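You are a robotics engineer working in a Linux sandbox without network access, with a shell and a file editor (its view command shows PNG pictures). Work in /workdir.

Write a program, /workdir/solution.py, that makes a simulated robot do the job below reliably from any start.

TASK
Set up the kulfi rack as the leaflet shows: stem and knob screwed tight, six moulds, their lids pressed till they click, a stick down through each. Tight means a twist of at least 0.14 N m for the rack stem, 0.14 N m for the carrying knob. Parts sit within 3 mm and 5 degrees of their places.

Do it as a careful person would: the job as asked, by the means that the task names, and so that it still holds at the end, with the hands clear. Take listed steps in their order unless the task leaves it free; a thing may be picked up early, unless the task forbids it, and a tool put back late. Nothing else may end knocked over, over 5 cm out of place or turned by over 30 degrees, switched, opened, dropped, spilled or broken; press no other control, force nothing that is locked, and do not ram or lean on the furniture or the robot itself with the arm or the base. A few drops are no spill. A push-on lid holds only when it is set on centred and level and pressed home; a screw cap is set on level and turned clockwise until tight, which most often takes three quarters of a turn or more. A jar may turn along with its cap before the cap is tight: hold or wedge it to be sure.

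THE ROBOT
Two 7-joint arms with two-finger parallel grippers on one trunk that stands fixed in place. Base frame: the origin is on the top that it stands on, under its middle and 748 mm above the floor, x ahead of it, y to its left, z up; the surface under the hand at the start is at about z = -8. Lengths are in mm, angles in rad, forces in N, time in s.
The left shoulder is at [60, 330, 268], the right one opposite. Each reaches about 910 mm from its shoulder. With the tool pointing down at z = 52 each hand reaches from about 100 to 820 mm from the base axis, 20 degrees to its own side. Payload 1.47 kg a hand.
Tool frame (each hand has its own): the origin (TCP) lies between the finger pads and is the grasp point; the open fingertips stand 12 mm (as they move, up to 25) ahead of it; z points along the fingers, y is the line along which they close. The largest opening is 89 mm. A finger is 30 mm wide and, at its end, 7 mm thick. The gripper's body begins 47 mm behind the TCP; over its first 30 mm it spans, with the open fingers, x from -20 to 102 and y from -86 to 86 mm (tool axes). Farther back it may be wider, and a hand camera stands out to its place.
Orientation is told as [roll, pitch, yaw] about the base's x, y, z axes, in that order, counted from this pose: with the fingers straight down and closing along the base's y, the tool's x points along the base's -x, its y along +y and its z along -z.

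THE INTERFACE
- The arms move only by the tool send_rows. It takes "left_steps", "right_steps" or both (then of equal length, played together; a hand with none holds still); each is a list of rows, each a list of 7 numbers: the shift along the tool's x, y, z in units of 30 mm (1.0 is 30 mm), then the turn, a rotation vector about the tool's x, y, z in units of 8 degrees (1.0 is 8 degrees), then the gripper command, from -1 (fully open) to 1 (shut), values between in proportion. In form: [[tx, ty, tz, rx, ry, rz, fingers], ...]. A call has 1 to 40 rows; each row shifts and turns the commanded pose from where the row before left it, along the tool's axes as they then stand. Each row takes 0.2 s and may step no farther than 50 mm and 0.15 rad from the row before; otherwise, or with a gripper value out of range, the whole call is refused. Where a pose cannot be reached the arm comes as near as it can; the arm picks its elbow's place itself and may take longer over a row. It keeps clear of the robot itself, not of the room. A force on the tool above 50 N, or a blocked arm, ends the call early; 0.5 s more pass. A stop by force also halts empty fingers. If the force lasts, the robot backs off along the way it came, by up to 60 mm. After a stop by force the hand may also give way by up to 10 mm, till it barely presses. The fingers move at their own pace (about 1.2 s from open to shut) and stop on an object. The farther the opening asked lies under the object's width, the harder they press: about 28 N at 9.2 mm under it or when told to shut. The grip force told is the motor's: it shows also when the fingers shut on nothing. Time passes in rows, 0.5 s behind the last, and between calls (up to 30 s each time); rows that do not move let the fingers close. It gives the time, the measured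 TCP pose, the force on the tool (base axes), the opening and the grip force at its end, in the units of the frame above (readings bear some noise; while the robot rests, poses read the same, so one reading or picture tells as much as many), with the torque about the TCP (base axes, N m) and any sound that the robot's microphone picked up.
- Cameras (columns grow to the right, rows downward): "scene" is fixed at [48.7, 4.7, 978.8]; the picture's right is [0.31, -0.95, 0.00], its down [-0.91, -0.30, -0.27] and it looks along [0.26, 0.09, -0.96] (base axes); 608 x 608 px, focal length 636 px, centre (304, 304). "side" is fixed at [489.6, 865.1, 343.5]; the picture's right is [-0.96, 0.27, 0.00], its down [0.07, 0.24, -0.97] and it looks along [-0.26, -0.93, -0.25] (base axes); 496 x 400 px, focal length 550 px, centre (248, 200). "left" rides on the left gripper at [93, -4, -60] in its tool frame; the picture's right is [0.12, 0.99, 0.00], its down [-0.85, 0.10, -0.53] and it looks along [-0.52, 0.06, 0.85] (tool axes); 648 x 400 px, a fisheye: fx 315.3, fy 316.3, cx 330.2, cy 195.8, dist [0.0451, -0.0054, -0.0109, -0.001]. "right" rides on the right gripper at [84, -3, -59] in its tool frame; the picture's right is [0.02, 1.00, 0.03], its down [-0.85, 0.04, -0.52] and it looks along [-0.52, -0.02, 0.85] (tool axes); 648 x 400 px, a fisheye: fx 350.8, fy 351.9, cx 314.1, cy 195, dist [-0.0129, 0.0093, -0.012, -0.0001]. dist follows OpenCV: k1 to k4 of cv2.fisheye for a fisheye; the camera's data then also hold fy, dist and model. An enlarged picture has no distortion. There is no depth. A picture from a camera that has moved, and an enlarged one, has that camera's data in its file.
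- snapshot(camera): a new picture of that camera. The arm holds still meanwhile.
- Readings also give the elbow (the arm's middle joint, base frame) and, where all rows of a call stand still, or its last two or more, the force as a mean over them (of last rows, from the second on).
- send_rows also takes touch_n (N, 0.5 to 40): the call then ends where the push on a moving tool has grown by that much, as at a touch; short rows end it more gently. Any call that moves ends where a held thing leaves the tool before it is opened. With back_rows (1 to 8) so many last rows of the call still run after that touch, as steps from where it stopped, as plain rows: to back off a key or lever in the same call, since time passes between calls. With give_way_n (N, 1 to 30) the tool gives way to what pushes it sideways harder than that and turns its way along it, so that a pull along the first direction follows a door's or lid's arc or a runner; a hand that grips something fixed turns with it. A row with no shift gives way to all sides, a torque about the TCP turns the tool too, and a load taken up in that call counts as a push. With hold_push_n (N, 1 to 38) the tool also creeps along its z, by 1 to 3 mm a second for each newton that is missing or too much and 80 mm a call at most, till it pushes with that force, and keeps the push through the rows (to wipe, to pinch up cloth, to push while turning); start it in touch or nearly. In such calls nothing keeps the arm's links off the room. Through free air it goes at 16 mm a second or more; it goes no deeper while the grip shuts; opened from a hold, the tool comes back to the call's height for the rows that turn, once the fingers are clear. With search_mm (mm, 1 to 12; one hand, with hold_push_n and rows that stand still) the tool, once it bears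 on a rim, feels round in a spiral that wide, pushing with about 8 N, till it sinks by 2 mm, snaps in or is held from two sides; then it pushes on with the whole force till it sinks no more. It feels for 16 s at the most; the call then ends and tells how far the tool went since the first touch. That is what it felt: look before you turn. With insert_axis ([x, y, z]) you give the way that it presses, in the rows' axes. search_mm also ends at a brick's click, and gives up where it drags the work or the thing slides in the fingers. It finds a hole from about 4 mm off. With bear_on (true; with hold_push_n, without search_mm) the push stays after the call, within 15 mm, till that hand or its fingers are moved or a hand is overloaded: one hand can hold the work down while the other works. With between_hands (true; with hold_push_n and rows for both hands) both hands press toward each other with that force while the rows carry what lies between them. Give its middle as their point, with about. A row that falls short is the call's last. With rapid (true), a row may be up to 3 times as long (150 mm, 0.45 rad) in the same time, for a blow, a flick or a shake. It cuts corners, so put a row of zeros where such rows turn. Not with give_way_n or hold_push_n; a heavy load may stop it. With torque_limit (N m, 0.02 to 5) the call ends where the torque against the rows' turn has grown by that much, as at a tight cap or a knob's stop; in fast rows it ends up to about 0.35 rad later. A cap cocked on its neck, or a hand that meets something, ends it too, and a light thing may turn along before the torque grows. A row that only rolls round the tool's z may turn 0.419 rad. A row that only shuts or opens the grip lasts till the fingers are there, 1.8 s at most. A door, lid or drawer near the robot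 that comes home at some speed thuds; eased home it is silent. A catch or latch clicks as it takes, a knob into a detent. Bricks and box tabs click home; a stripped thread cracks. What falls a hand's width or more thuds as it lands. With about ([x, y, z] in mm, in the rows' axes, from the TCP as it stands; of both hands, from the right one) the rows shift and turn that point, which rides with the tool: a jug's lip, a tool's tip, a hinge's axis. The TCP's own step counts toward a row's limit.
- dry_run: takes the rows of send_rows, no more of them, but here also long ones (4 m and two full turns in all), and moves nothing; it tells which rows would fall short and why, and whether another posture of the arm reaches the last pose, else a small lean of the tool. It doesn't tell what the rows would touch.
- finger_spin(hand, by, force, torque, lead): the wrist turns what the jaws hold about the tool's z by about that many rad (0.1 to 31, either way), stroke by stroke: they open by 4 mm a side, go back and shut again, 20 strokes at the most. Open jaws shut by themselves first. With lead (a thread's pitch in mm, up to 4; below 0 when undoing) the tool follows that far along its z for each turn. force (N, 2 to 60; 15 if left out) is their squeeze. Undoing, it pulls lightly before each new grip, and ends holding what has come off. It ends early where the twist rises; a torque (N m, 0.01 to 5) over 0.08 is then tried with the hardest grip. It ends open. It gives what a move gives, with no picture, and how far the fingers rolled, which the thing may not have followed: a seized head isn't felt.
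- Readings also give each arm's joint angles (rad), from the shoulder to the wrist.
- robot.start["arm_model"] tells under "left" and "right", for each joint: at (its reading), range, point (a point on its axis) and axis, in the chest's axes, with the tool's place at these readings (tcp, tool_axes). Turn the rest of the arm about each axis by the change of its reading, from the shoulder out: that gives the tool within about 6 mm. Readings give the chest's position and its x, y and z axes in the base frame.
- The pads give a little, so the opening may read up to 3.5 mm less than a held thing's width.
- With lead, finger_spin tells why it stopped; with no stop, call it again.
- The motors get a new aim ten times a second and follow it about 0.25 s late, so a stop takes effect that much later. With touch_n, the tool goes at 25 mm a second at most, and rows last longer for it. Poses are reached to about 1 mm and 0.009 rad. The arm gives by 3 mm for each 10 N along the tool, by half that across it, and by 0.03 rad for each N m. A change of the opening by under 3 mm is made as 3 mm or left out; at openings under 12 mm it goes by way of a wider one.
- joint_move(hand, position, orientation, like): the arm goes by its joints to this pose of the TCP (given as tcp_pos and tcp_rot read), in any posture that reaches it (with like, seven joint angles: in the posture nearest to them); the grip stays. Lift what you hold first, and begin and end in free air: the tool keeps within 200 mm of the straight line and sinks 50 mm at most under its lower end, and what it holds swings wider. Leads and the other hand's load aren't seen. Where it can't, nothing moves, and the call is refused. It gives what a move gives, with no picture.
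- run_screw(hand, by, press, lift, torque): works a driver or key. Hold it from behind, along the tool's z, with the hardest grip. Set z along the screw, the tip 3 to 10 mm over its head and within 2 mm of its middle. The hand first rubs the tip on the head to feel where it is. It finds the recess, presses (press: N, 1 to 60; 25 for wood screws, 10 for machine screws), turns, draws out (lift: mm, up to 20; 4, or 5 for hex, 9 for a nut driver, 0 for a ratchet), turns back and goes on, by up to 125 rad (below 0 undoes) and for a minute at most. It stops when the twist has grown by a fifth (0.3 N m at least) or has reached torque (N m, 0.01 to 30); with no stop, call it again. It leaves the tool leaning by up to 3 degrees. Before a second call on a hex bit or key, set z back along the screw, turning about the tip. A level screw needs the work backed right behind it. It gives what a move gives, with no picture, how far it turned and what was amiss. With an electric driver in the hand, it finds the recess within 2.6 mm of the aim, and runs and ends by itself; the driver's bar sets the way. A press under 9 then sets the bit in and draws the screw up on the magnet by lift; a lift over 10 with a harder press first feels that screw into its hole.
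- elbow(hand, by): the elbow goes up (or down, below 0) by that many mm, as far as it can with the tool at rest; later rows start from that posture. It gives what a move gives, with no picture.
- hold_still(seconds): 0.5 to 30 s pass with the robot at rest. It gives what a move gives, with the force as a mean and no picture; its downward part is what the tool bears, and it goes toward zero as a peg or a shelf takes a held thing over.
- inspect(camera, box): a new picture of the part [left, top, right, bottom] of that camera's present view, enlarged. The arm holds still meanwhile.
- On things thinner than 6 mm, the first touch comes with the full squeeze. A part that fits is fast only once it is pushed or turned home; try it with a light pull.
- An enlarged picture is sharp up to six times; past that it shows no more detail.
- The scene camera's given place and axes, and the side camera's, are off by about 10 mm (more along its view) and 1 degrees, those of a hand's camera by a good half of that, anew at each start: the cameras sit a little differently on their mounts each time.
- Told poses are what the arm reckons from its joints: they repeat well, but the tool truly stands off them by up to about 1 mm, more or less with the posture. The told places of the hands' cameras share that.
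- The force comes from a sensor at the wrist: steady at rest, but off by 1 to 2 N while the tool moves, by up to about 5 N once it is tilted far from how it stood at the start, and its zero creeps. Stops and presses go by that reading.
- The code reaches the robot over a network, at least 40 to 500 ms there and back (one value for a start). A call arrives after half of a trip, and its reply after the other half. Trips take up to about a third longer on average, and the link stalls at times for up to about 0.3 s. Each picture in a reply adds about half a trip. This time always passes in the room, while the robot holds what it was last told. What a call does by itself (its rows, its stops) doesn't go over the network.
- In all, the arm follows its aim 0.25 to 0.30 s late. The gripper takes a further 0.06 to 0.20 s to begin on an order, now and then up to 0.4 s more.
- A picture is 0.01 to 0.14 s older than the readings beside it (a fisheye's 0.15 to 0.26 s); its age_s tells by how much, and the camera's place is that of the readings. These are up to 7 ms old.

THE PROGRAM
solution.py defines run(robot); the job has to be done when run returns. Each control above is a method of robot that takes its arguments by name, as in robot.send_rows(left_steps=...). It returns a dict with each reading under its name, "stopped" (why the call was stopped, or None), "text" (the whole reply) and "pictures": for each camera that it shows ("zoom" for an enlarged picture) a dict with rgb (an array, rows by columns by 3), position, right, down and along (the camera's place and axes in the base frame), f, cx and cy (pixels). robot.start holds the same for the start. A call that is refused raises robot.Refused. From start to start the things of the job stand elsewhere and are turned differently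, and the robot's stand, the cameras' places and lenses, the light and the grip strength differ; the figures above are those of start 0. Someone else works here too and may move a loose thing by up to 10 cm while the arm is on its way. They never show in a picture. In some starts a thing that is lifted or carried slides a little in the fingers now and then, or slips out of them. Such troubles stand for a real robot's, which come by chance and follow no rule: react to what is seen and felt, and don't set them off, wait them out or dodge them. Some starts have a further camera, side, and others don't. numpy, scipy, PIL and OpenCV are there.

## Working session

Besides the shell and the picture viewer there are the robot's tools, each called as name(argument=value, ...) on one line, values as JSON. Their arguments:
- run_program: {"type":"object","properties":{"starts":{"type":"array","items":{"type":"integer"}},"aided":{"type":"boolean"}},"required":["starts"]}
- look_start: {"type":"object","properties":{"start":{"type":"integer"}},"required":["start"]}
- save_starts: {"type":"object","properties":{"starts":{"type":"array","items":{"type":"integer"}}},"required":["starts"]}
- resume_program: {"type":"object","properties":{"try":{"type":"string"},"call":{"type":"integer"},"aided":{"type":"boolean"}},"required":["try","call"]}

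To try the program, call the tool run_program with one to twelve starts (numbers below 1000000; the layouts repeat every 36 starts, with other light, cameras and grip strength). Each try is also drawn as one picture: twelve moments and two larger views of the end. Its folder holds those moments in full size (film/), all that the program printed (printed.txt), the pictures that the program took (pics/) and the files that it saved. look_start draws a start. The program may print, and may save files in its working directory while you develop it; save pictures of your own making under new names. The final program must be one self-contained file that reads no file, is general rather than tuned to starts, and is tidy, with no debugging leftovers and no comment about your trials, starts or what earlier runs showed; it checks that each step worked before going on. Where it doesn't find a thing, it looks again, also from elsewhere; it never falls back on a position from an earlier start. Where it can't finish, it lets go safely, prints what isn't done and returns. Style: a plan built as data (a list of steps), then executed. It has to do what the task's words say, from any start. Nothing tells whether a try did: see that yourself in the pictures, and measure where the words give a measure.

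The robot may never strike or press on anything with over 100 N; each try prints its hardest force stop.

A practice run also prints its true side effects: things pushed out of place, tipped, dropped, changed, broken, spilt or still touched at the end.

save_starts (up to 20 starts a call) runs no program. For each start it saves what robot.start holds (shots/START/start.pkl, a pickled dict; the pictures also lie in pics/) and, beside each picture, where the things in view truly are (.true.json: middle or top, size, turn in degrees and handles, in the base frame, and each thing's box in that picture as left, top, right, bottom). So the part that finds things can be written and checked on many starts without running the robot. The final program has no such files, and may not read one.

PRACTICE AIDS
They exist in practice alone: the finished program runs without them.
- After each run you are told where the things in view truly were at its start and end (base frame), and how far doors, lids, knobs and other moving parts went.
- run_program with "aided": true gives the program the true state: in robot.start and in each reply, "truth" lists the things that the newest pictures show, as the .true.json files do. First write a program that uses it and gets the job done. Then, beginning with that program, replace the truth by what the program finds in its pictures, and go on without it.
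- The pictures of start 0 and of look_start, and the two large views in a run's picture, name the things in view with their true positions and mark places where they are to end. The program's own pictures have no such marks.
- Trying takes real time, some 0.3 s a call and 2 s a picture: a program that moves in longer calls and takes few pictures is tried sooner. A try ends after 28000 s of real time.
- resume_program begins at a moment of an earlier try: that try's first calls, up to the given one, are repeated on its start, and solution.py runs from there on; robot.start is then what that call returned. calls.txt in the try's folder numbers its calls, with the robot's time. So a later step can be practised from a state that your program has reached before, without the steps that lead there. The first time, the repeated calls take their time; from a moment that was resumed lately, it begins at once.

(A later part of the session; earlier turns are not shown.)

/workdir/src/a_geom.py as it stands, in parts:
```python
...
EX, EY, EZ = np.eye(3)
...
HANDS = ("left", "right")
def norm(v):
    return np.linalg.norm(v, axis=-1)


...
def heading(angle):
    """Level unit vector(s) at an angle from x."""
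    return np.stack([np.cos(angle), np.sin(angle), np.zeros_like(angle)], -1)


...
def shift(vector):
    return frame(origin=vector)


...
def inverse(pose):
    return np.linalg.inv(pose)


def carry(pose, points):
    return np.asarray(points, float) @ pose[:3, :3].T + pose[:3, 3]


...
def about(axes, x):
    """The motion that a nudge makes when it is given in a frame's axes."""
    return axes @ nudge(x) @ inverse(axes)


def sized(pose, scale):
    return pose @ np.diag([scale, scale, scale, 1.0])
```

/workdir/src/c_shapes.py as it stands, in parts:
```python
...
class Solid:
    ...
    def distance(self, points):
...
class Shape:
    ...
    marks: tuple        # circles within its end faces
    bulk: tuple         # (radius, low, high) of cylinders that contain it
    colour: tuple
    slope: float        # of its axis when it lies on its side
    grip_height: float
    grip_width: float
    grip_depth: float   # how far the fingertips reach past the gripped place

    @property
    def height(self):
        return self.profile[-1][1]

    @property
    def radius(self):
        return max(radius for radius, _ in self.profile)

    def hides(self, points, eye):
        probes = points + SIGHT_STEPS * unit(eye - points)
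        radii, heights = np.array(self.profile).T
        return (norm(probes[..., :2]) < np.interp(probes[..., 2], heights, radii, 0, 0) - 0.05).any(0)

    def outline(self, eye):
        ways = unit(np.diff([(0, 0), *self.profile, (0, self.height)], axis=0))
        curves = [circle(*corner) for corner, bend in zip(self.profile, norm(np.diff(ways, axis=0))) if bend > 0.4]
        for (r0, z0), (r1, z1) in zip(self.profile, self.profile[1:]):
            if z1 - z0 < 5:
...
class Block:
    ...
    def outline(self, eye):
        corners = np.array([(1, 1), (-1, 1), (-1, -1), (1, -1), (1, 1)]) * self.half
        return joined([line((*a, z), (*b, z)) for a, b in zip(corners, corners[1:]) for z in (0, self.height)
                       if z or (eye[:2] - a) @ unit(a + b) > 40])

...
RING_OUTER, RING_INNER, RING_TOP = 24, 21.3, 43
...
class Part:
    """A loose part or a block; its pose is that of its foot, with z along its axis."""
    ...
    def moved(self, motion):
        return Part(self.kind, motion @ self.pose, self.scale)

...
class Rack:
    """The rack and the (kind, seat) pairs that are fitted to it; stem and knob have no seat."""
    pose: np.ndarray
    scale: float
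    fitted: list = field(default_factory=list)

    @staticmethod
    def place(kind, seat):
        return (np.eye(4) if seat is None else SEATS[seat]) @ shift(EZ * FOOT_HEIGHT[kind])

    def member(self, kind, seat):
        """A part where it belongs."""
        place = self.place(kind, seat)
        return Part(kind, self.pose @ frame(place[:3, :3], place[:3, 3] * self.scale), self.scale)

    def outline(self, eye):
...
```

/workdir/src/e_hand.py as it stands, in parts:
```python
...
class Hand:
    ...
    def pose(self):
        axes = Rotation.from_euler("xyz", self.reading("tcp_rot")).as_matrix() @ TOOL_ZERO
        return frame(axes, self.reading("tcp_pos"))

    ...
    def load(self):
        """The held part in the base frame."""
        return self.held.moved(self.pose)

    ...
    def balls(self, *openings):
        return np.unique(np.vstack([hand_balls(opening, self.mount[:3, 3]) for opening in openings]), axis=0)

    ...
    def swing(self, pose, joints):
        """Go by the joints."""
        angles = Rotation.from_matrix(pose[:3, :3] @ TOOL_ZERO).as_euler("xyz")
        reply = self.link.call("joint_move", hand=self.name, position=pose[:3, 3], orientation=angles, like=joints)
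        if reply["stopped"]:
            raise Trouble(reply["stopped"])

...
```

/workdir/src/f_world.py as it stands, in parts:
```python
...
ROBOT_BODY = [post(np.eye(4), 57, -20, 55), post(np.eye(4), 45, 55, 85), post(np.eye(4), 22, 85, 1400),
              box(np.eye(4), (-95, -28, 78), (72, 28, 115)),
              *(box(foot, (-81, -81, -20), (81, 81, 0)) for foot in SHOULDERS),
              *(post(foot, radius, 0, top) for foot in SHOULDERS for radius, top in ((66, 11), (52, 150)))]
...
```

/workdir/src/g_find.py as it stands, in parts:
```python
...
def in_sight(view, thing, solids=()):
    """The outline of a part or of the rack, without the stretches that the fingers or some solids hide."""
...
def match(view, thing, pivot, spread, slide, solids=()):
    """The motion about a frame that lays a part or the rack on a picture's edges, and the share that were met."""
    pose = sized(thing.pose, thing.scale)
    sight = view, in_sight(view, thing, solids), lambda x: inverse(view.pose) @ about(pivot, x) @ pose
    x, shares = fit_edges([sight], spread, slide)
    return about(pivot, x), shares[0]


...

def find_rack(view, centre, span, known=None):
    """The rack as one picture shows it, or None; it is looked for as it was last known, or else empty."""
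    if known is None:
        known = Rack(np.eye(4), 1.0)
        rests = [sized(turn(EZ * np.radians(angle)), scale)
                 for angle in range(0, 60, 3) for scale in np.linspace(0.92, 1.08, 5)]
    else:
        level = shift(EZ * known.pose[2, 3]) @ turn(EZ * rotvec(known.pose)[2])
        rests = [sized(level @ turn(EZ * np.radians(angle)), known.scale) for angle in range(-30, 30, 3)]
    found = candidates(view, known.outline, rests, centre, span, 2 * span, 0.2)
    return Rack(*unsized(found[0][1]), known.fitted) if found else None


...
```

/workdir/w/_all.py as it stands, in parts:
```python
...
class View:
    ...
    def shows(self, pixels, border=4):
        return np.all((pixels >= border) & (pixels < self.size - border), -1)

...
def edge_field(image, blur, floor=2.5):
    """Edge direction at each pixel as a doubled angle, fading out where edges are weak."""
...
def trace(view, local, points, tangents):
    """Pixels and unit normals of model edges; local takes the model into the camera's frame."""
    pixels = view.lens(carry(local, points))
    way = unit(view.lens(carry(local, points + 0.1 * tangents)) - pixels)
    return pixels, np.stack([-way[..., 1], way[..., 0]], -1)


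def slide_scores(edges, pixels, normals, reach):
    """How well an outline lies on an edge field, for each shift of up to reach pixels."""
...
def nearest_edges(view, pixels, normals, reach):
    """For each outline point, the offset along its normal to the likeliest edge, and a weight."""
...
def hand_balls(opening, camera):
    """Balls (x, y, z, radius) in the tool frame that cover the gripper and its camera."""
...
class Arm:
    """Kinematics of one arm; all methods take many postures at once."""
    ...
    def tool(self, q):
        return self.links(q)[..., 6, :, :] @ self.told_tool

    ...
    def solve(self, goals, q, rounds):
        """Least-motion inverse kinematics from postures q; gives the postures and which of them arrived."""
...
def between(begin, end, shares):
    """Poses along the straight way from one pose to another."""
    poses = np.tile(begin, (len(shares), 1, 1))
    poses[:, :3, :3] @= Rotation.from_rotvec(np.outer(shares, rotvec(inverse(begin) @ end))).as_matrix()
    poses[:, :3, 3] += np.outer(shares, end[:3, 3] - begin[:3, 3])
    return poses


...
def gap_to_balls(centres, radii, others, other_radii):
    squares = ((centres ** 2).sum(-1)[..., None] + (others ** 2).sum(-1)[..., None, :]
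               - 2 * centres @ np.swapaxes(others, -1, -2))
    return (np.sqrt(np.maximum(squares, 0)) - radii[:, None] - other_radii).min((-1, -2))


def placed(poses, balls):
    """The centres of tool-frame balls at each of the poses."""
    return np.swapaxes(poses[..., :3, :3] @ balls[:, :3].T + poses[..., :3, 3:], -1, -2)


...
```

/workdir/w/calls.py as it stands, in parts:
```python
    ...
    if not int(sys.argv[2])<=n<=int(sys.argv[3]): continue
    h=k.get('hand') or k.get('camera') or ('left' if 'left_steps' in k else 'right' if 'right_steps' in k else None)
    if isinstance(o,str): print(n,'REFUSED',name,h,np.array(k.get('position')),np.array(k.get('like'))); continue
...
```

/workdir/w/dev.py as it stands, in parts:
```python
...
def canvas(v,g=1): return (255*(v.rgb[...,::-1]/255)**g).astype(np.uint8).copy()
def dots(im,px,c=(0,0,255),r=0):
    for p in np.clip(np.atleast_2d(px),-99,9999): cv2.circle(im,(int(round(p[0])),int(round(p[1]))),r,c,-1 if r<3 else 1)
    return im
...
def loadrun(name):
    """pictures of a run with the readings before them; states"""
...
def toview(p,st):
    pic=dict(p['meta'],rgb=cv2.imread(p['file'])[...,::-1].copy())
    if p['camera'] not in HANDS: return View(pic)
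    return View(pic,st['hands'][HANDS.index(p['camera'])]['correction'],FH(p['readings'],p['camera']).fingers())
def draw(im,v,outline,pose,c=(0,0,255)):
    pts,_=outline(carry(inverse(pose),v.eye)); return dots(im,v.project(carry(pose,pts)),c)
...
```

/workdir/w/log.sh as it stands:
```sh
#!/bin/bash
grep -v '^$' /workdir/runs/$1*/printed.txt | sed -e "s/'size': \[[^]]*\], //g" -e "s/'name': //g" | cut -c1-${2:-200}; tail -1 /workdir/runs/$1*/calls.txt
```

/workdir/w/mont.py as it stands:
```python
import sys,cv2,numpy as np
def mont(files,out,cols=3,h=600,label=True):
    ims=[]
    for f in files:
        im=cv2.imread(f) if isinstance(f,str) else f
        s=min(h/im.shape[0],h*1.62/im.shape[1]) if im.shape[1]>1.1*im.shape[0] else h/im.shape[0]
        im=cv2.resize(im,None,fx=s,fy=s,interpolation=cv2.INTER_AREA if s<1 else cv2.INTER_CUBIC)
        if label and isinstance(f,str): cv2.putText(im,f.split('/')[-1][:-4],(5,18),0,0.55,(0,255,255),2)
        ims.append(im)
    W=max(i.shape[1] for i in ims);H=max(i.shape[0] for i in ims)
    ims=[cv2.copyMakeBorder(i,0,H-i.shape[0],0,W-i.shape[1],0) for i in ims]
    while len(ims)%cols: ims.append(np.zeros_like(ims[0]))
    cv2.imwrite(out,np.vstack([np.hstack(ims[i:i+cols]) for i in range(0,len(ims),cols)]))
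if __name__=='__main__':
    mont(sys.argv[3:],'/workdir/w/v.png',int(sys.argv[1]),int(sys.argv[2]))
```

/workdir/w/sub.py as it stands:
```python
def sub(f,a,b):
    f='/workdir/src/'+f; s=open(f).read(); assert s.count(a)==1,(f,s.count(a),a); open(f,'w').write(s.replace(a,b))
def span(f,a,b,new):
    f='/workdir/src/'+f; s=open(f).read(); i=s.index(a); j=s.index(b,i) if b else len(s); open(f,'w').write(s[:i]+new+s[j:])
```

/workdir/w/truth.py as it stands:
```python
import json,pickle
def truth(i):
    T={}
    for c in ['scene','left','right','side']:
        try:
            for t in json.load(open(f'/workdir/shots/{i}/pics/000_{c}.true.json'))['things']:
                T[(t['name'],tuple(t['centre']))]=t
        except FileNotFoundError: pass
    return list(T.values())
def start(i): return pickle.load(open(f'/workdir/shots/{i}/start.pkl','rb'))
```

```bash
cd /workdir/w && cat > t8.py <<'E'
from dev import *
rows=[]
for d in sorted(glob.glob('/workdir/runs/%s*'%sys.argv[1])):
    log,S=pickle.load(open(d+'/log.pkl','rb')); i=int(d.split('start')[-1]); st=start(i%36); arms={h:Arm(st,h) for h in HANDS}; last=None;n=0
    for name,k,o in log:
        if isinstance(o,str): continue
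        n+=1
        if name=='send_rows' and last:
            h='left' if 'left_steps' in k else 'right'; q0=np.array(last[h+'_joint angles']); q1=np.array(o[h+'_joint angles']); a=arms[h]
            if abs(q1[6]-q0[6])<1.5:
                q=q0[None]
                for T in between(a.tool(q0),a.tool(q1),np.linspace(0,1,4)[1:]): q=a.solve(T[None],q,4)[0]
                rows.append((np.abs(q[0]-q1)[:6].max(),i,n,h,q0,q1))
        if 'left_tcp_pos' in o: last=o
print(a.low,a.high,len(rows))
rows.sort(key=lambda r:-r[0])
for r in rows[:22]: print('%.2f'%r[0],*r[1:])
print(np.percentile([r[0] for r in rows],[50,90,97,99]))
a=Arm(start(2),'right')
for q in ([0.73,-0.55,0.2,2.98,-0.25,0.94,-0.02],[1.17,-0.73,-0.38,3.16,-0.84,0.86,0.47]):
    B=a.balls(np.array(q)); D=norm(B[:,None]-B)-a.ball_radii[:,None]-a.ball_radii
    print(D[10:,:6].min(1).round(), np.min([s.distance(B[10:])-a.ball_radii[10:] for s in ROBOT_BODY],0).round())
E
python t8.py 019
```

```text
[-3.05 -2.02 -3.05 -0.05 -3.05 -1.66 -3.05] [3.05 2.06 3.05 3.16 3.05 3.11 3.05] 2348
0.63 2 438 right [ 0.74 -0.56  0.2   2.98 -0.25  0.94 -0.02] [ 1.17 -0.73 -0.38  3.16 -0.84  0.86  0.47]
0.22 26 262 right [-0.28 -0.98 -0.02  2.61 -0.1   1.98  2.91] [-0.5  -0.92  0.11  2.38 -0.07  2.13  2.73]
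0.22 26 270 right [-0.28 -0.98 -0.02  2.6  -0.1   1.99  2.91] [-0.5  -0.92  0.11  2.38 -0.08  2.14  2.73]
0.18 0 920 right [ 0.11 -0.68  0.85  2.99  0.72  1.05 -0.03] [ 0.2  -0.43  0.77  3.02  0.64  0.79  0.04]
0.17 32 498 right [ 0.6  -0.66  0.63  3.08  0.28  0.98  0.01] [ 0.67 -0.46  0.54  3.11  0.15  0.75  0.14]
0.14 2 604 right [ 0.91  1.18  0.23  0.41 -0.32  1.38 -2.65] [ 0.92  1.23  0.23  0.33 -0.31  1.42 -2.66]
0.13 26 259 right [-0.42 -0.94  0.06  2.45 -0.08  2.09  2.8 ] [-0.28 -0.98 -0.02  2.61 -0.1   1.98  2.91]
0.13 26 267 right [-0.41 -0.94  0.06  2.45 -0.08  2.09  2.81] [-0.28 -0.98 -0.02  2.6  -0.1   1.99  2.91]
0.12 0 257 right [ 1.49  0.14 -0.59  1.02 -0.4   2.02  1.47] [ 1.45 -0.11 -0.48  2.08 -0.51  1.29  1.89]
0.12 26 705 left [ 0.07  0.35 -1.16  0.83  0.38  2.14 -2.58] [ 0.64 -0.26 -1.1   1.77 -0.24  1.5  -2.16]
0.11 4 106 left [ 0.23  0.04 -0.94  0.95  0.04  2.18 -2.64] [ 0.29 -0.5  -0.72  1.99 -0.31  1.54 -2.31]
0.11 26 158 left [ 0.08  0.36 -1.18  0.82  0.39  2.14 -2.59] [ 0.64 -0.26 -1.11  1.77 -0.24  1.49 -2.16]
0.11 32 622 right [ 0.97 -0.2   0.01  1.53 -0.12  1.92  2.36] [ 0.86 -0.3   0.1   2.25 -0.08  1.31  2.39]
0.11 26 488 right [1.2  0.1  0.13 2.27 0.29 0.9  0.94] [1.31 0.19 0.02 2.29 0.33 0.8  0.89]
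0.11 7 325 left [ 1.25  0.11  0.16  2.17 -0.36  0.94 -1.22] [ 1.36  0.19  0.04  2.22 -0.39  0.81 -1.18]
0.11 0 62 right [ 1.58  0.04 -0.62  1.24 -0.44  1.92  1.56] [ 1.51 -0.11 -0.53  2.08 -0.51  1.29  1.88]
0.11 2 250 right [ 1.11  0.12  0.1   2.15 -0.36  0.87 -1.49] [ 1.22  0.15 -0.01  2.17 -0.36  0.81 -1.48]
0.10 0 444 left [ 1.51 -0.6   0.42  1.53  0.09  2.57  2.63] [ 1.72 -0.99  0.48  2.6   0.27  1.9   2.69]
0.09 11 423 left [1.36 0.04 0.13 2.34 0.1  0.65 2.52] [1.46 0.14 0.04 2.37 0.12 0.53 2.5 ]
0.09 0 713 left [ 0.54  0.07 -0.09  2.25  0.08  1.08  0.19] [0.45 0.15 0.   2.29 0.08 0.97 0.19]
0.09 32 55 right [ 0.27 -0.94  0.44  2.3   0.12  2.12  2.62] [ 0.39 -0.98  0.48  2.63  0.21  1.87  2.72]
0.09 0 320 left [ 0.52 -0.35 -0.98  1.84 -0.29  1.51 -2.19] [ 0.29  0.24 -1.27  0.97  0.27  2.08 -2.62]
[0.   0.01 0.03 0.08]
[ 58.  51.  65. 101. 123. 112.  87. 150. 141. 138.] [235. 212. 203. 248. 237. 199. 174. 168. 174. 146.]
[ 38.  23.  30.  84. 104.  87.  34.  97.  98. 100.] [298. 247. 217. 222. 211. 168. 127. 156. 124. 106.]
```

```bash
cd /workdir/w && cat > t9.py <<'E'
from dev import *
for d in sorted(glob.glob('/workdir/runs/%s*'%sys.argv[1])):
    log,S=pickle.load(open(d+'/log.pkl','rb')); i=int(d.split('start')[-1]); st=start(i%36); arms={h:Arm(st,h) for h in HANDS}; last=None;n=0
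    for name,k,o in log:
        def rep(h,q):
            a=arms[h]; hb=hand_balls(last[h+'_width'],S[0]['hands'][HANDS.index(h)]['mount'][:3,3]); B=np.vstack([a.balls(q),placed(a.tool(q),hb)]); R=np.r_[a.ball_radii,hb[:,3]]
            G=np.array([s.distance(B)-R for s in ROBOT_BODY[:4]])[:,4:]; j,b=np.unravel_index(G.argmin(),G.shape)
            return G.min(),'mast piece %d ball %d at %s'%(j,b+4,B[b+4].round())
        if isinstance(o,str):
            h=k['hand']; q0=np.array(last[h+'_joint angles']); q1=np.array(k['like']); Q=np.linspace(q0,q1,30); g=[rep(h,q) for q in Q]; P=arms[h].tool(Q)[:,:3,3]
            print(i,n,'REF',h,q0,q1,'end %.0f'%g[-1][0],'min %.0f %s'%min(g),'dev %.0f sink %.0f'%(norm(P-np.linspace(P[0],P[-1],30)).max(),min(P[0,2],P[-1,2])-P[:,2].min())); continue
        n+=1
        if 'left_tcp_pos' in o: last=o
        if "would meet" in o['text'] and len(k.get('left_steps',k.get('right_steps')))>1:
            h='left' if 'left_steps' in k else 'right'; print(i,n,'MEET',h,np.round(o[h+'_tcp_pos']),'%.0f %s'%rep(h,np.array(o[h+'_joint angles'])))
E
python t9.py 019
```

```text
0 446 REF left [ 1.72 -0.99  0.48  2.6   0.27  1.9   2.69] [ 1.72 -0.99  0.48  2.6   0.27  1.9   2.69] end 140 min 140 mast piece 2 ball 17 at [-117.  173.  482.] dev 0 sink 0
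0 451 REF left [ 1.98 -1.01 -0.06  2.7   0.19  1.82 -2.69] [ 1.63 -0.91  0.55  2.72  0.12  0.95  0.65] end 27 min 25 mast piece 2 ball 103 at [-16.  56. 307.] dev 16 sink 12
0 451 REF left [ 1.98 -1.01 -0.06  2.7   0.19  1.82 -2.69] [ 2.18 -0.69  0.12  2.64 -0.39  1.07  1.27] end 23 min 22 mast piece 2 ball 104 at [ -3.  60. 315.] dev 36 sink 15
0 454 REF left [ 1.75 -0.78  0.57  2.62  0.27  1.16 -2.23] [ 1.63 -0.91  0.55  2.72  0.12  0.95  0.65] end 27 min 26 mast piece 2 ball 103 at [-38.  46. 313.] dev 3 sink 0
0 454 REF left [ 1.75 -0.78  0.57  2.62  0.27  1.16 -2.23] [ 2.18 -0.69  0.12  2.64 -0.39  1.07  1.27] end 23 min 23 mast piece 2 ball 117 at [-65.  -9. 361.] dev 7 sink 0
0 465 MEET right [  23. -375.  329.] 29 mast piece 2 ball 8 at [ 92. -55. 403.]
0 466 MEET right [  23. -375.  329.] 29 mast piece 2 ball 8 at [ 92. -55. 403.]
0 467 MEET right [  23. -375.  329.] 29 mast piece 2 ball 8 at [ 92. -55. 403.]
0 479 MEET right [  22. -374.  328.] 13 mast piece 2 ball 8 at [ 76. -49. 394.]
0 480 MEET right [  22. -374.  328.] 13 mast piece 2 ball 8 at [ 76. -49. 394.]
0 481 MEET right [  22. -374.  328.] 13 mast piece 2 ball 8 at [ 76. -49. 394.]
11 55 REF right [-0.06 -0.8  -0.07  2.6   0.28  1.57 -2.17] [ 0.21 -1.12  0.22  2.68  0.27  1.97 -2.93] end 172 min 172 mast piece 2 ball 56 at [ 119. -167.  308.] dev 18 sink 0
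26 259 MEET right [ 138. -380.  279.] 227 mast piece 2 ball 5 at [ -52. -298.  346.]
26 267 MEET right [ 138. -380.  281.] 227 mast piece 2 ball 5 at [ -51. -298.  346.]
26 705 REF right [-0.69 -0.95  0.22  2.36  0.18  1.71 -2.47] [-0.36 -0.95  0.03  2.56 -0.09  2.    2.85] end 214 min 135 mast piece 2 ball 9 at [ -92. -188.  481.] dev 6 sink 0
30 50 REF right [-0.16 -0.7  -0.12  2.56  0.23  1.55 -2.41] [ 0.3  -1.16 -0.05  2.74  0.16  1.91 -2.7 ] end 218 min 218 mast piece 2 ball 56 at [ 150. -201.  303.] dev 21 sink 0
4 82 REF left [ 0.27 -0.49 -0.7   2.   -0.3   1.54 -2.32] [ 1.16 -1.1  -0.3   2.68 -0.07  1.91 -2.5 ] end 175 min 175 mast piece 2 ball 104 at [114. 180. 316.] dev 102 sink 0
```

```bash
cd /workdir/w && cat > t10.py <<'E'
from dev import *
ok=[];bad=[]
for d in sorted(glob.glob('/workdir/runs/01[79]*')):
    log,S=pickle.load(open(d+'/log.pkl','rb')); i=int(d.split('start')[-1]); st=start(i%36); arms={h:Arm(st,h) for h in HANDS}; last=None;n=0
    def rep(h,q):
        a=arms[h]; hb=hand_balls(last[h+'_width'],S[0]['hands'][HANDS.index(h)]['mount'][:3,3]); own=a.balls(q); B=np.vstack([own,placed(a.tool(q),hb)]); R=np.r_[a.ball_radii,hb[:,3]]
        outer=np.r_[a.ball_links>=6,np.ones(len(hb),bool)]
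        G=np.array([s.distance(B)-R for s in ROBOT_BODY[:4]])[:,4:]
        return gap_to_balls(B[outer],R[outer],own[a.ball_links<=2],a.ball_radii[a.ball_links<=2]),G[2].min(),B[4+G[2].argmin(),2],G[[0,1,3]].min(),min((s.distance(B[outer])-R[outer]).min() for s in ROBOT_BODY[4:])
    for name,k,o in log:
        if isinstance(o,str): bad.append((0,*rep(k['hand'],np.array(k['like'])))); continue
        if 'left_tcp_pos' in o: last=o
        if name in('send_rows','joint_move'):
            h=k.get('hand') or ('left' if 'left_steps' in k else 'right'); (bad if 'would meet' in o['text'] else ok).append((name=='send_rows',*rep(h,np.array(o[h+'_joint angles']))))
ok=np.array(ok); print(np.unique(np.round(bad),axis=0))
for m in (0,1):
    for c in (1,2,4,5): print(m,c,np.sort(ok[ok[:,0]==m,c])[:12].round())
E
python t10.py
```

```text
[[  0.  -3. 217. 304. 235.  87.]
 [  0.  -3. 218. 303. 235.  87.]
 [  0.   4. 171. 309. 212.  99.]
 [  0.   5. 172. 308. 212.  99.]
 [  0.  13. 214. 555. 290. 123.]
 [  0.  14. 140. 482. 222. 114.]
 [  0.  16. 175. 316. 224. 102.]
 [  0.  16. 175. 317. 224. 104.]
 [  0. 135.  27. 254. 125. 241.]
 [  0. 187.  23. 361. 125. 238.]
 [  1.  12. 227. 346. 293. 118.]
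 [  1.  12. 227. 346. 293. 119.]
 [  1.  12. 227. 346. 293. 120.]
 [  1.  13.  13. 394. 201. 161.]
 [  1.  13.  29. 403. 210. 162.]]
0 1 [15. 18. 26. 26. 27. 27. 27. 28. 30. 33. 33. 33.]
0 2 [ 7. 21. 21. 22. 22. 23. 23. 23. 24. 26. 26. 26.]
0 4 [27. 40. 51. 52. 54. 56. 62. 71. 73. 78. 84. 85.]
0 5 [50. 56. 59. 76. 76. 79. 85. 86. 87. 88. 88. 88.]
1 1 [14. 14. 14. 14. 15. 16. 21. 23. 24. 26. 26. 29.]
1 2 [ 2. 19. 20. 20. 20. 20. 21. 21. 22. 22. 22. 23.]
1 4 [10. 10. 10. 11. 11. 14. 15. 15. 17. 17. 17. 17.]
1 5 [23. 29. 38. 40. 41. 41. 47. 47. 48. 48. 48. 49.]
```

```bash
cd /workdir/w && cat >> dev.py <<'E'
def state_before(S,call):
    return ([s for s in S if s['call']<=call and s['rack']] or [S[-1]])[-1]
def noted(run,tag):
    P,S,L=loadrun(run); ref=np.cumsum([isinstance(l[2],str) for l in L])
    for p in P:
        p['n']=p['call']-ref[p['call']-1]
        for t,k in p['notes']:
            if t==tag: yield p,k,dict(state_before(S,p['n']),hands=S[-1]['hands'])
E
python - <<'E'
from dev import *
ims=[]
for run,idx in (('019_start1',9),('019_start1',-3),('019_start3',-3),('019_start15',1),('019_start15',2),('019_start7',4)):
    p,k,st=list(noted(run,'rack'))[idx]; v=toview(p,st); r=Rack(k['seen'],st['rack'][1],k['fitted'])
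    im=draw(canvas(v),v,in_sight(v,r),sized(r.pose,r.scale),(0,255,255)); cv2.putText(im,'%s %.2f'%(run,k['share']),(5,20),0,0.6,(0,0,255),2); ims.append(im)
mont(ims,'v.png',3,520)
E
./log.sh 019_start15 | sed -n '/set the stem on/,$p' | head -8; ./log.sh 019_start15 | grep -B8 'set the stem on'
```

```text
== [set the stem on] call 105 sim 187 real 380 cpu 57
   axis [-0.3 -0.6  1.6] tilt 4.0 share 0.64
   stroke 5.5 z 152.5 twist 0.02 [-0.6 -0.1  3.2]
   stroke 5.4 z 151.3 twist -0.02 [-0.1  1.7 -0.1]
  #121 t=227.8 send_rows ['stopped in row 15 (right hand): the torque grew by the amount asked; the commanded pose is now the measured one']
   stroke 5.5 z 150.5 twist -0.15 [-0.1 -0.1  0.6]
  #125 t=235.7 send_rows ['stopped in row 10 (right hand): the torque grew by the amount asked; the commanded pose is now the measured one']
   rack [199.4  57.8  -1.9] [-1.6 -3.6 28.3] share 0.37
   examine mould [335.4 356.2  39.6] tilt 0.5 moved [-0.4 -0.6 -0.1] share 0.79
== [find the parts] call 84 sim 149 real 320 cpu 51
  pick right [ 503.8 -113.3  107.4] lean 0.26 open 40
   examine stem [ 500.8 -115.7   59.2] tilt 0.1 moved [-0.6 -0.1  0.3] share 0.71
   rack [200.1  57.8  -1.8] [-1.6 -3.7 28.7] share 0.69
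   held foot [ 1.4 -0.1  0.2] turn 0.5 share 0.65
   rests at 2.3 [-0.6 -0.1  0.1]
   examine stem [192.8  58.2 104.8] tilt 4.0 moved [-0.3 -0.9  2. ] share 0.67
== [set the stem on] call 105 sim 187 real 380 cpu 57
```

View /workdir/w/v.png

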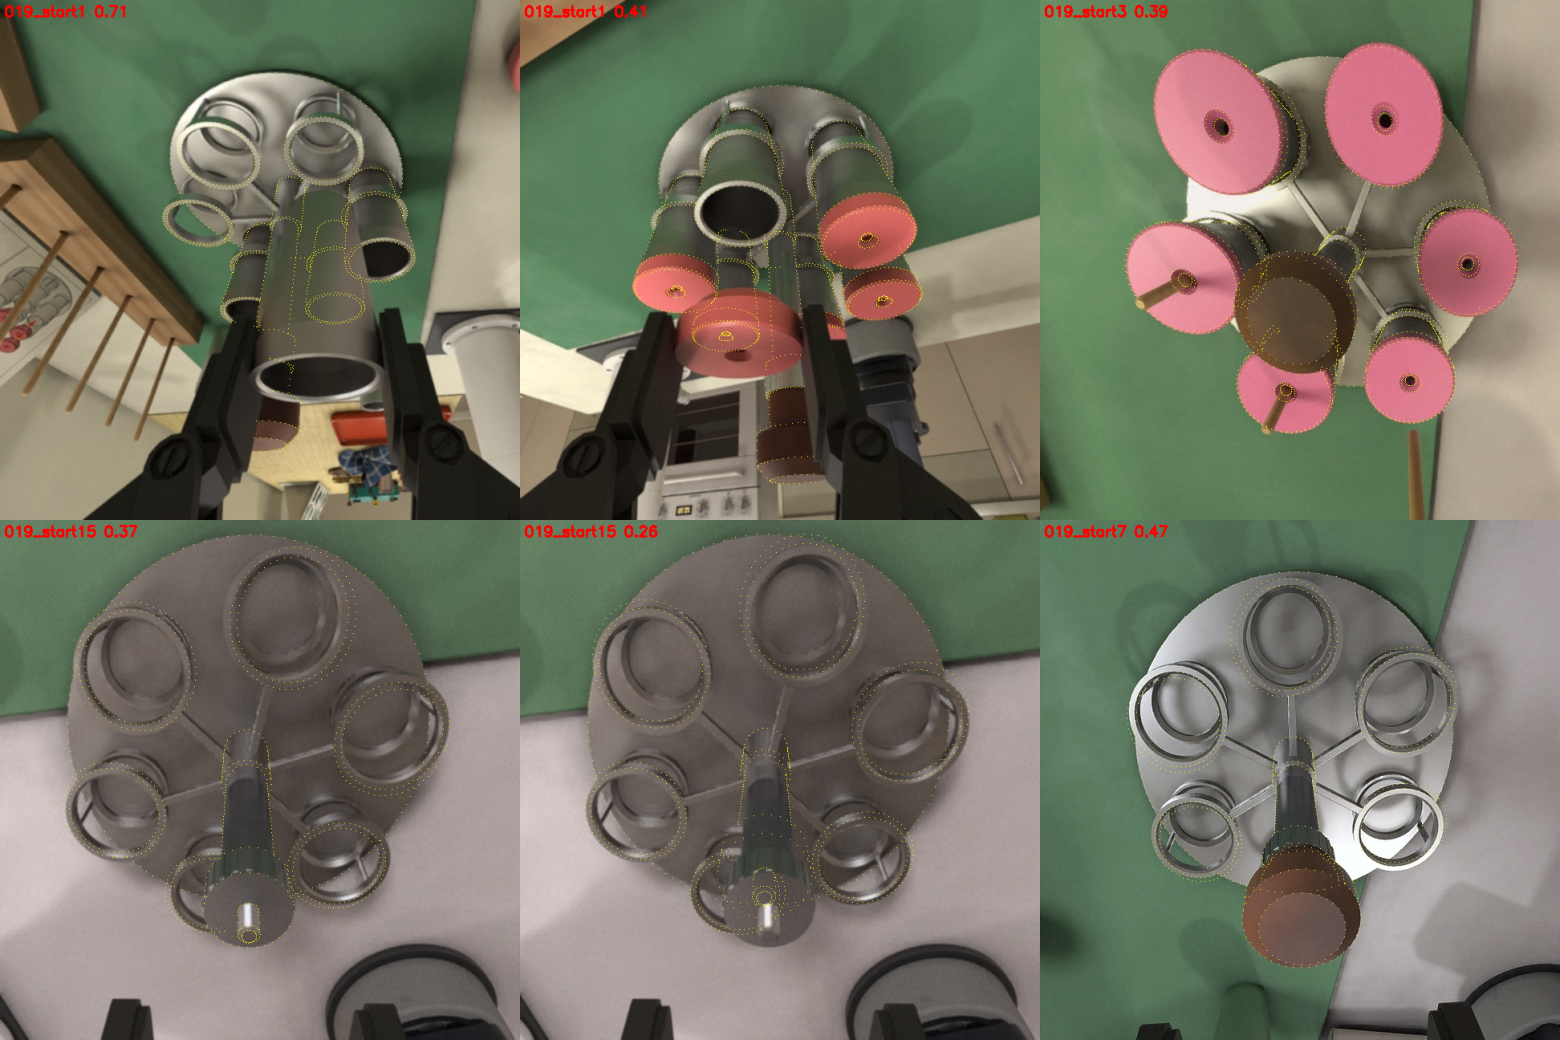

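```bash
cd /workdir/w && python - <<'E'
from sub import *
sub('g_find.py','''def find_rack(''','''def measure_rack(view, rack, solids):
    """The same for the rack, which may have slid a little and turned since it was last seen."""
    per_mm = view.focal[0] / norm(view.eye - rack.top)
    edges = edge_field(view.smooth, max(1.0, 0.5 * per_mm))

    def score(guess):
        local = inverse(view.pose) @ sized(guess.pose, guess.scale)
        pixels, normals = trace(view, local, *guess.outline(inverse(local)[:3, 3]))
        seen = view.shows(pixels)
        return slide_scores(edges, pixels[seen], normals[seen], int(8 * per_mm)).max() if seen.any() else 0.0

    rack = max((rack.moved(about(rack.pose, (0, 0, 0, 0, 0, yaw))) for yaw in np.arange(-20, 21) * 0.025), key=score)
    motion, share = match(view, rack, shift(rack.top), (5, 5, 1, 0.01, 0.01, 0.03), 8, solids)
    return share, rack.moved(motion)


def find_rack(''')
sub('c_shapes.py','''    @staticmethod
    def place(kind, seat):''','''    @property
    def top(self):
        """The middle of the rings' tops."""
        return carry(self.pose, EZ * RING_TOP * self.scale)

    def moved(self, motion):
        return replace(self, pose=motion @ self.pose)

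    @staticmethod
    def place(kind, seat):''')
sub('c_shapes.py','''        return Part(self.kind, motion @ self.pose, self.scale)''','''        return replace(self, pose=motion @ self.pose)''')
E
cat > t11.py <<'E'
from dev import *
import time
rng=np.random.default_rng(0)
for run in sys.argv[1:]:
    seenf=set(); R=[]; W=[]; t0=time.time()
    for p,k,st in noted(run,'rack'):
        key=(len(k['fitted']),)
        if key in seenf and len(k['fitted'])>2 or p['file'] in seenf: continue
        seenf|={key,p['file']}
        if len(k['fitted'])>2 and len(k['fitted'])%2: continue
        v=toview(p,st); r=Rack(k['seen'],st['rack'][1],k['fitted']); T=[t for t in p['truth'] if t['name']=='mould rack']
        g=r.moved(about(r.pose,(*rng.uniform(-4,4,2),0,0,0,rng.uniform(-0.2,0.2))))
        sh,f=measure_rack(v,g,[])
        if T:
            t=T[0]; e=carry(f.pose,EZ*32*f.scale)-t['centre']; ey=(np.degrees(np.arctan2(f.pose[1,0],f.pose[0,0]))-t['yaw']+30)%60-30
            R.append((sh,norm(e[:2]),abs(ey)))
        a=rng.uniform(0,7); W.append(measure_rack(v,r.moved(shift(heading(a)*rng.uniform(20,70))),[])[0])
        if len(R)>14: break
    R=np.array(R); print(run,'share',R[:,0],'err max',R[:,1:].max(0),'wrong',np.sort(W)[-3:],'%.1fs'%((time.time()-t0)/2/len(W)))
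E
export OMP_NUM_THREADS=1 OPENBLAS_NUM_THREADS=1; (python t11.py 019_start15 019_start7 019_start1 019_start32 > a.txt 2>&1 & python t11.py 019_start2 019_start3 019_start11 019_start18 > b.txt 2>&1; wait); cat a.txt b.txt
```

```text
019_start15 share [0.66 0.71 0.3  0.51 0.24 0.28 0.32 0.3 ] err max [2.57 1.31] wrong [0.11 0.13 0.15] 1.5s
019_start7 share [0.81 0.84 0.85 0.82 0.49 0.34 0.48 0.44 0.45] err max [0.82 0.3 ] wrong [0.11 0.14 0.16] 1.5s
019_start1 share [0.78 0.8  0.8  0.72 0.43 0.47 0.41 0.43 0.45 0.37] err max [0.97 0.73] wrong [0.2  0.27 0.31] 1.8s
019_start32 share [0.8  0.73 0.76 0.76 0.74 0.47 0.51 0.45 0.43 0.37 0.44 0.44 0.43] err max [1.29 0.49] wrong [0.09 0.12 0.12] 2.1s
019_start2 share [0.76 0.82 0.82 0.78 0.49 0.47 0.45 0.48 0.46 0.48 0.48 0.6  0.47] err max [0.63 0.46] wrong [0.13 0.13 0.13] 2.3s
019_start3 share [0.73 0.83 0.82 0.76 0.46 0.44 0.43 0.44 0.44 0.45 0.44 0.44] err max [1.57 0.65] wrong [0.1  0.1  0.11] 2.1s
019_start11 share [0.79 0.67 0.73 0.67 0.67 0.44 0.49 0.41 0.42 0.37 0.42] err max [1.53 0.56] wrong [0.12 0.13 0.16] 1.9s
019_start18 share [0.77 0.76 0.74 0.77 0.74 0.45 0.51 0.4 ] err max [1.   0.51] wrong [0.07 0.12 0.2 ] 1.5s
```

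```bash
cd /workdir/w && ./log.sh 019_start0 130 | grep -E "^survey|examine|^==|^find" | awk '/^survey/{n++; if(n<16||n%12==0)print; next} {print}' | head -70
```

```text
== [clear the left hand from the view] call 1 sim 3 real 3 cpu 1
== [clear the right hand from the view] call 4 sim 9 real 8 cpu 2
== [measure the rack with the left hand] call 20 sim 39 real 60 cpu 14
== [measure the rack with the right hand] call 37 sim 67 real 103 cpu 20
survey [399.  -42.6  18.4] None False right ['stick block', 'stem block', 'lid', 'knob', 'mould', 'stem', 'stick']
   examine stem block [427.9 -51.1  10.1] tilt 0.0 moved [ 0.8 -0.3 -0.9] share 0.70
   examine lid [296.1 -71.5   6.9] tilt 0.1 moved [ 0.6 -0.2  0.3] share 0.75
   examine knob [ 314.8 -136.    13.5] tilt 0.1 moved [ 0.3 -0.4 -0.6] share 0.83
survey [ 361.5 -218.7   18.4] None False right ['stick block', 'lid', 'mould', 'stick']
   examine lid [ 284.1 -231.1    6.4] tilt 0.0 moved [ 0.1 -0.6 -0.4] share 0.72
survey [ 195.3 -183.2   18.4] None False right ['stick block', 'lid', 'mould', 'stick']
   examine lid [ 164.7 -181.8    5.9] tilt 0.1 moved [ 0.2 -0.2 -0.9] share 0.75
   examine lid [ 105.5 -118.9    6.3] tilt 0.1 moved [-0.1  0.1 -0.3] share 0.78
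survey [  38.8 -149.9   18.4] None False right ['stick block', 'lid', 'mould', 'stick']
find the parts: no clear way was found
survey [399.  -42.6  18.4] None False right ['stick block', 'lid', 'mould', 'stick']
survey [ 361.5 -218.7   18.4] None False right ['stick block', 'lid', 'mould', 'stick']
survey [ 195.3 -183.2   18.4] None False right ['stick block', 'lid', 'mould', 'stick']
survey [  38.8 -149.9   18.4] None False left ['stick block', 'lid', 'mould', 'stick']
survey [76.3 26.1 18.4] None False left ['stick block', 'lid', 'mould', 'stick']
   examine lid [204.3 -32.9   6.8] tilt 0.2 moved [-0.   0.2  0.4] share 0.83
   examine lid [72.4 94.3 -1. ] tilt 0.2 moved [-0.3 -0.4  0.9] share 0.76
survey [232.8  -7.2  18.4] None False left ['stick block', 'mould', 'stick']
survey [436.5 133.5  18.4] None False left ['stick block', 'mould', 'stick']
   examine stick block [464.2 134.1  11.2] tilt 0.1 moved [ 0.4  0.3 -0.2] share 0.30
   examine stick block [479.8 130.8  11.6] tilt 0.1 moved [ 0.1  0.3 -0.2] share 0.41
   examine stick block [488.  242.2  11.4] tilt 0.1 moved [ 0.2 -0.7 -0.3] share 0.10
   examine mould [400.  149.5  37.2] tilt 0.1 moved [-0.1  0.4 -0.1] share 0.98
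   examine mould [461.1  91.5  37.4] tilt 2.0 moved [ 1.3 -0.6  0.2] share 0.37
survey [270.2 168.9  18.4] None False left ['stick block', 'mould', 'stick']
   examine mould [243.7 213.   37.3] tilt 0.4 moved [ 0.2 -0.4  0.7] share 0.98
   examine mould [331.4 284.   36.3] tilt 0.6 moved [-0.1  0.3 -0.7] share 0.81
survey [474.  309.5  18.4] None False left ['stick block', 'mould', 'stick']
   examine stick block [481.  207.9  10.5] tilt 0.1 moved [-0.3 -0.2 -0.5] share 0.11
survey [307.7 344.9  18.4] None False left ['stick block', 'mould', 'stick']
   examine mould [265.2 332.2  37.9] tilt 0.2 moved [-0.2  0.3  0.6] share 0.98
   examine mould [219.2 405.9  37.1] tilt 0.5 moved [ 0.  -0.3 -0.2] share 0.97
   examine mould [273.4 395.   37.4] tilt 0.5 moved [ 0.1 -0.4  0.6] share 0.98
survey [151.2 378.2  18.4] None False left ['stick block', 'stick']
find the parts: no clear way was found
survey [  38.8 -149.9   18.4] None False right ['stick block', 'stick']
find the parts: no clear way was found
   examine stick block [464.6 133.9  11.2] tilt 0.1 moved [ 0.4  0.2 -0.2] share 0.36
   examine stick block [480.4 130.6  11.5] tilt 0.1 moved [ 0.1  0.3 -0.2] share 0.45
   examine stick block [453.5  83.3  11.1] tilt 0.1 moved [ 0.7  1.2 -0.4] share 0.12
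   examine stick block [476.2 186.7  10.4] tilt 0.1 moved [-0.   0.3 -0.5] share 0.13
survey [113.8 202.2  18.4] None False left ['stick block', 'stick']
   examine stick [  83.1 -205.3   -7.4] tilt 89.9 moved [ 0.3  0.2 -0. ] share 0.27
find the parts: no clear way was found
find the parts: no clear way was found
survey [  38.8 -149.9   18.4] None False left ['stick block', 'stick']
   examine stick block [464.4 133.8  11.2] tilt 0.1 moved [ 0.4  0.2 -0.3] share 0.35
   examine stick block [480.  130.6  11.5] tilt 0.1 moved [ 0.   0.4 -0.2] share 0.43
   examine stick block [459.7 112.6  10.9] tilt 0.1 moved [ 0.5  0.5 -0.5] share 0.19
   examine stick block [475.9 183.7  10.4] tilt 0.1 moved [-0.3  0.1 -0.5] share 0.13
survey [  38.8 -149.9   18.4] 2.931798143977166 True left ['stick block', 'stick']
   examine stick [497.7 195.5   0.6] tilt 89.9 moved [ 1.3 -0.1  0.1] share 0.39
   examine stick [409.2 176.7  61.4] tilt 176.5 moved [-0.  -7.   0.3] share 0.24
   examine stick [458.4  56.3  -0.7] tilt 89.3 moved [ 0.2  0.2 -0.4] share 0.38
   examine stick [522.7 161.9   1. ] tilt 89.9 moved [ 1.7 -3.3  0.4] share 0.25
   examine stick [583.2 270.5  -7.8] tilt 90.2 moved [-0.1  0.1 -0. ] share 0.25
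   examine stick [461.9  63.9   0.8] tilt 90.3 moved [-0.1  0.6  0. ] share 0.33
   examine stick [493.3  30.5   0.9] tilt 90.1 moved [0.4 0.8 0.1] share 0.26
survey [  38.8 -149.9   18.4] 5.031798143977166 True left ['stick block', 'stick']
   examine stick [421.5 139.1   1. ] tilt 90.1 moved [0.5 0.4 0.1] share 0.50
   examine stick [421.5 139.    0.9] tilt 90.1 moved [-0.3  0.   0.1] share 0.54
   examine stick [462.8  70.9   2.1] tilt 91.0 moved [0.1 0.2 0.3] share 0.47
survey [  38.8 -149.9   18.4] 0.8317981439771658 True left ['stick block', 'stick']
   examine stick [447.5 163.5   0.2] tilt 90.1 moved [ 0.6 -0.2 -0. ] share 0.23
   examine stick [427.6 144.1   0.8] tilt 89.9 moved [ 0.1 -0.1 -0.1] share 0.27
```

```bash
cd /workdir/w && cat >> dev.py <<'E'
def drawmet(v,thing,solids=(),im=None,txt=''):
    im=canvas(v) if im is None else im; local=inverse(v.pose)@sized(thing.pose,thing.scale); P,T=in_sight(v,thing,solids)(inverse(local)[:3,3])
    if len(P):
        px,n=trace(v,local,P,T); s=v.shows(px); px,n=px[s],n[s]; pm=v.focal[0]/norm(carry(local,P[s].mean(0)))
        o,w=nearest_edges(v,px,n,max(2,0.6*pm)); met=(w>0)&(np.abs(o)<max(0.8,0.35*pm)); dots(im,px[met],(0,255,255),1); dots(im,px[~met],(255,0,0),1)
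    cv2.putText(im,txt,(5,20),0,0.6,(0,0,255),2); return im
E
python - <<'E'
from dev import *
ims=[]
for run,idx in (('019_start7',4),('019_start2',4)):
    p,k,st=list(noted(run,'rack'))[idx]; v=toview(p,st); r=Rack(k['seen'],st['rack'][1],k['fitted']); sh,r=measure_rack(v,r,[])
    ims.append(drawmet(v,r,txt='%.2f'%sh))
p,k,st=[x for x in noted('019_start0','examine') if x[1]['part'][0]=='stick block'][0]; v=toview(p,st); ims.append(drawmet(v,Part('stick block',k['seen'],st['rack'][1])))
mont(ims,'v.png',3,608)
E
```

```text
(no output)
```

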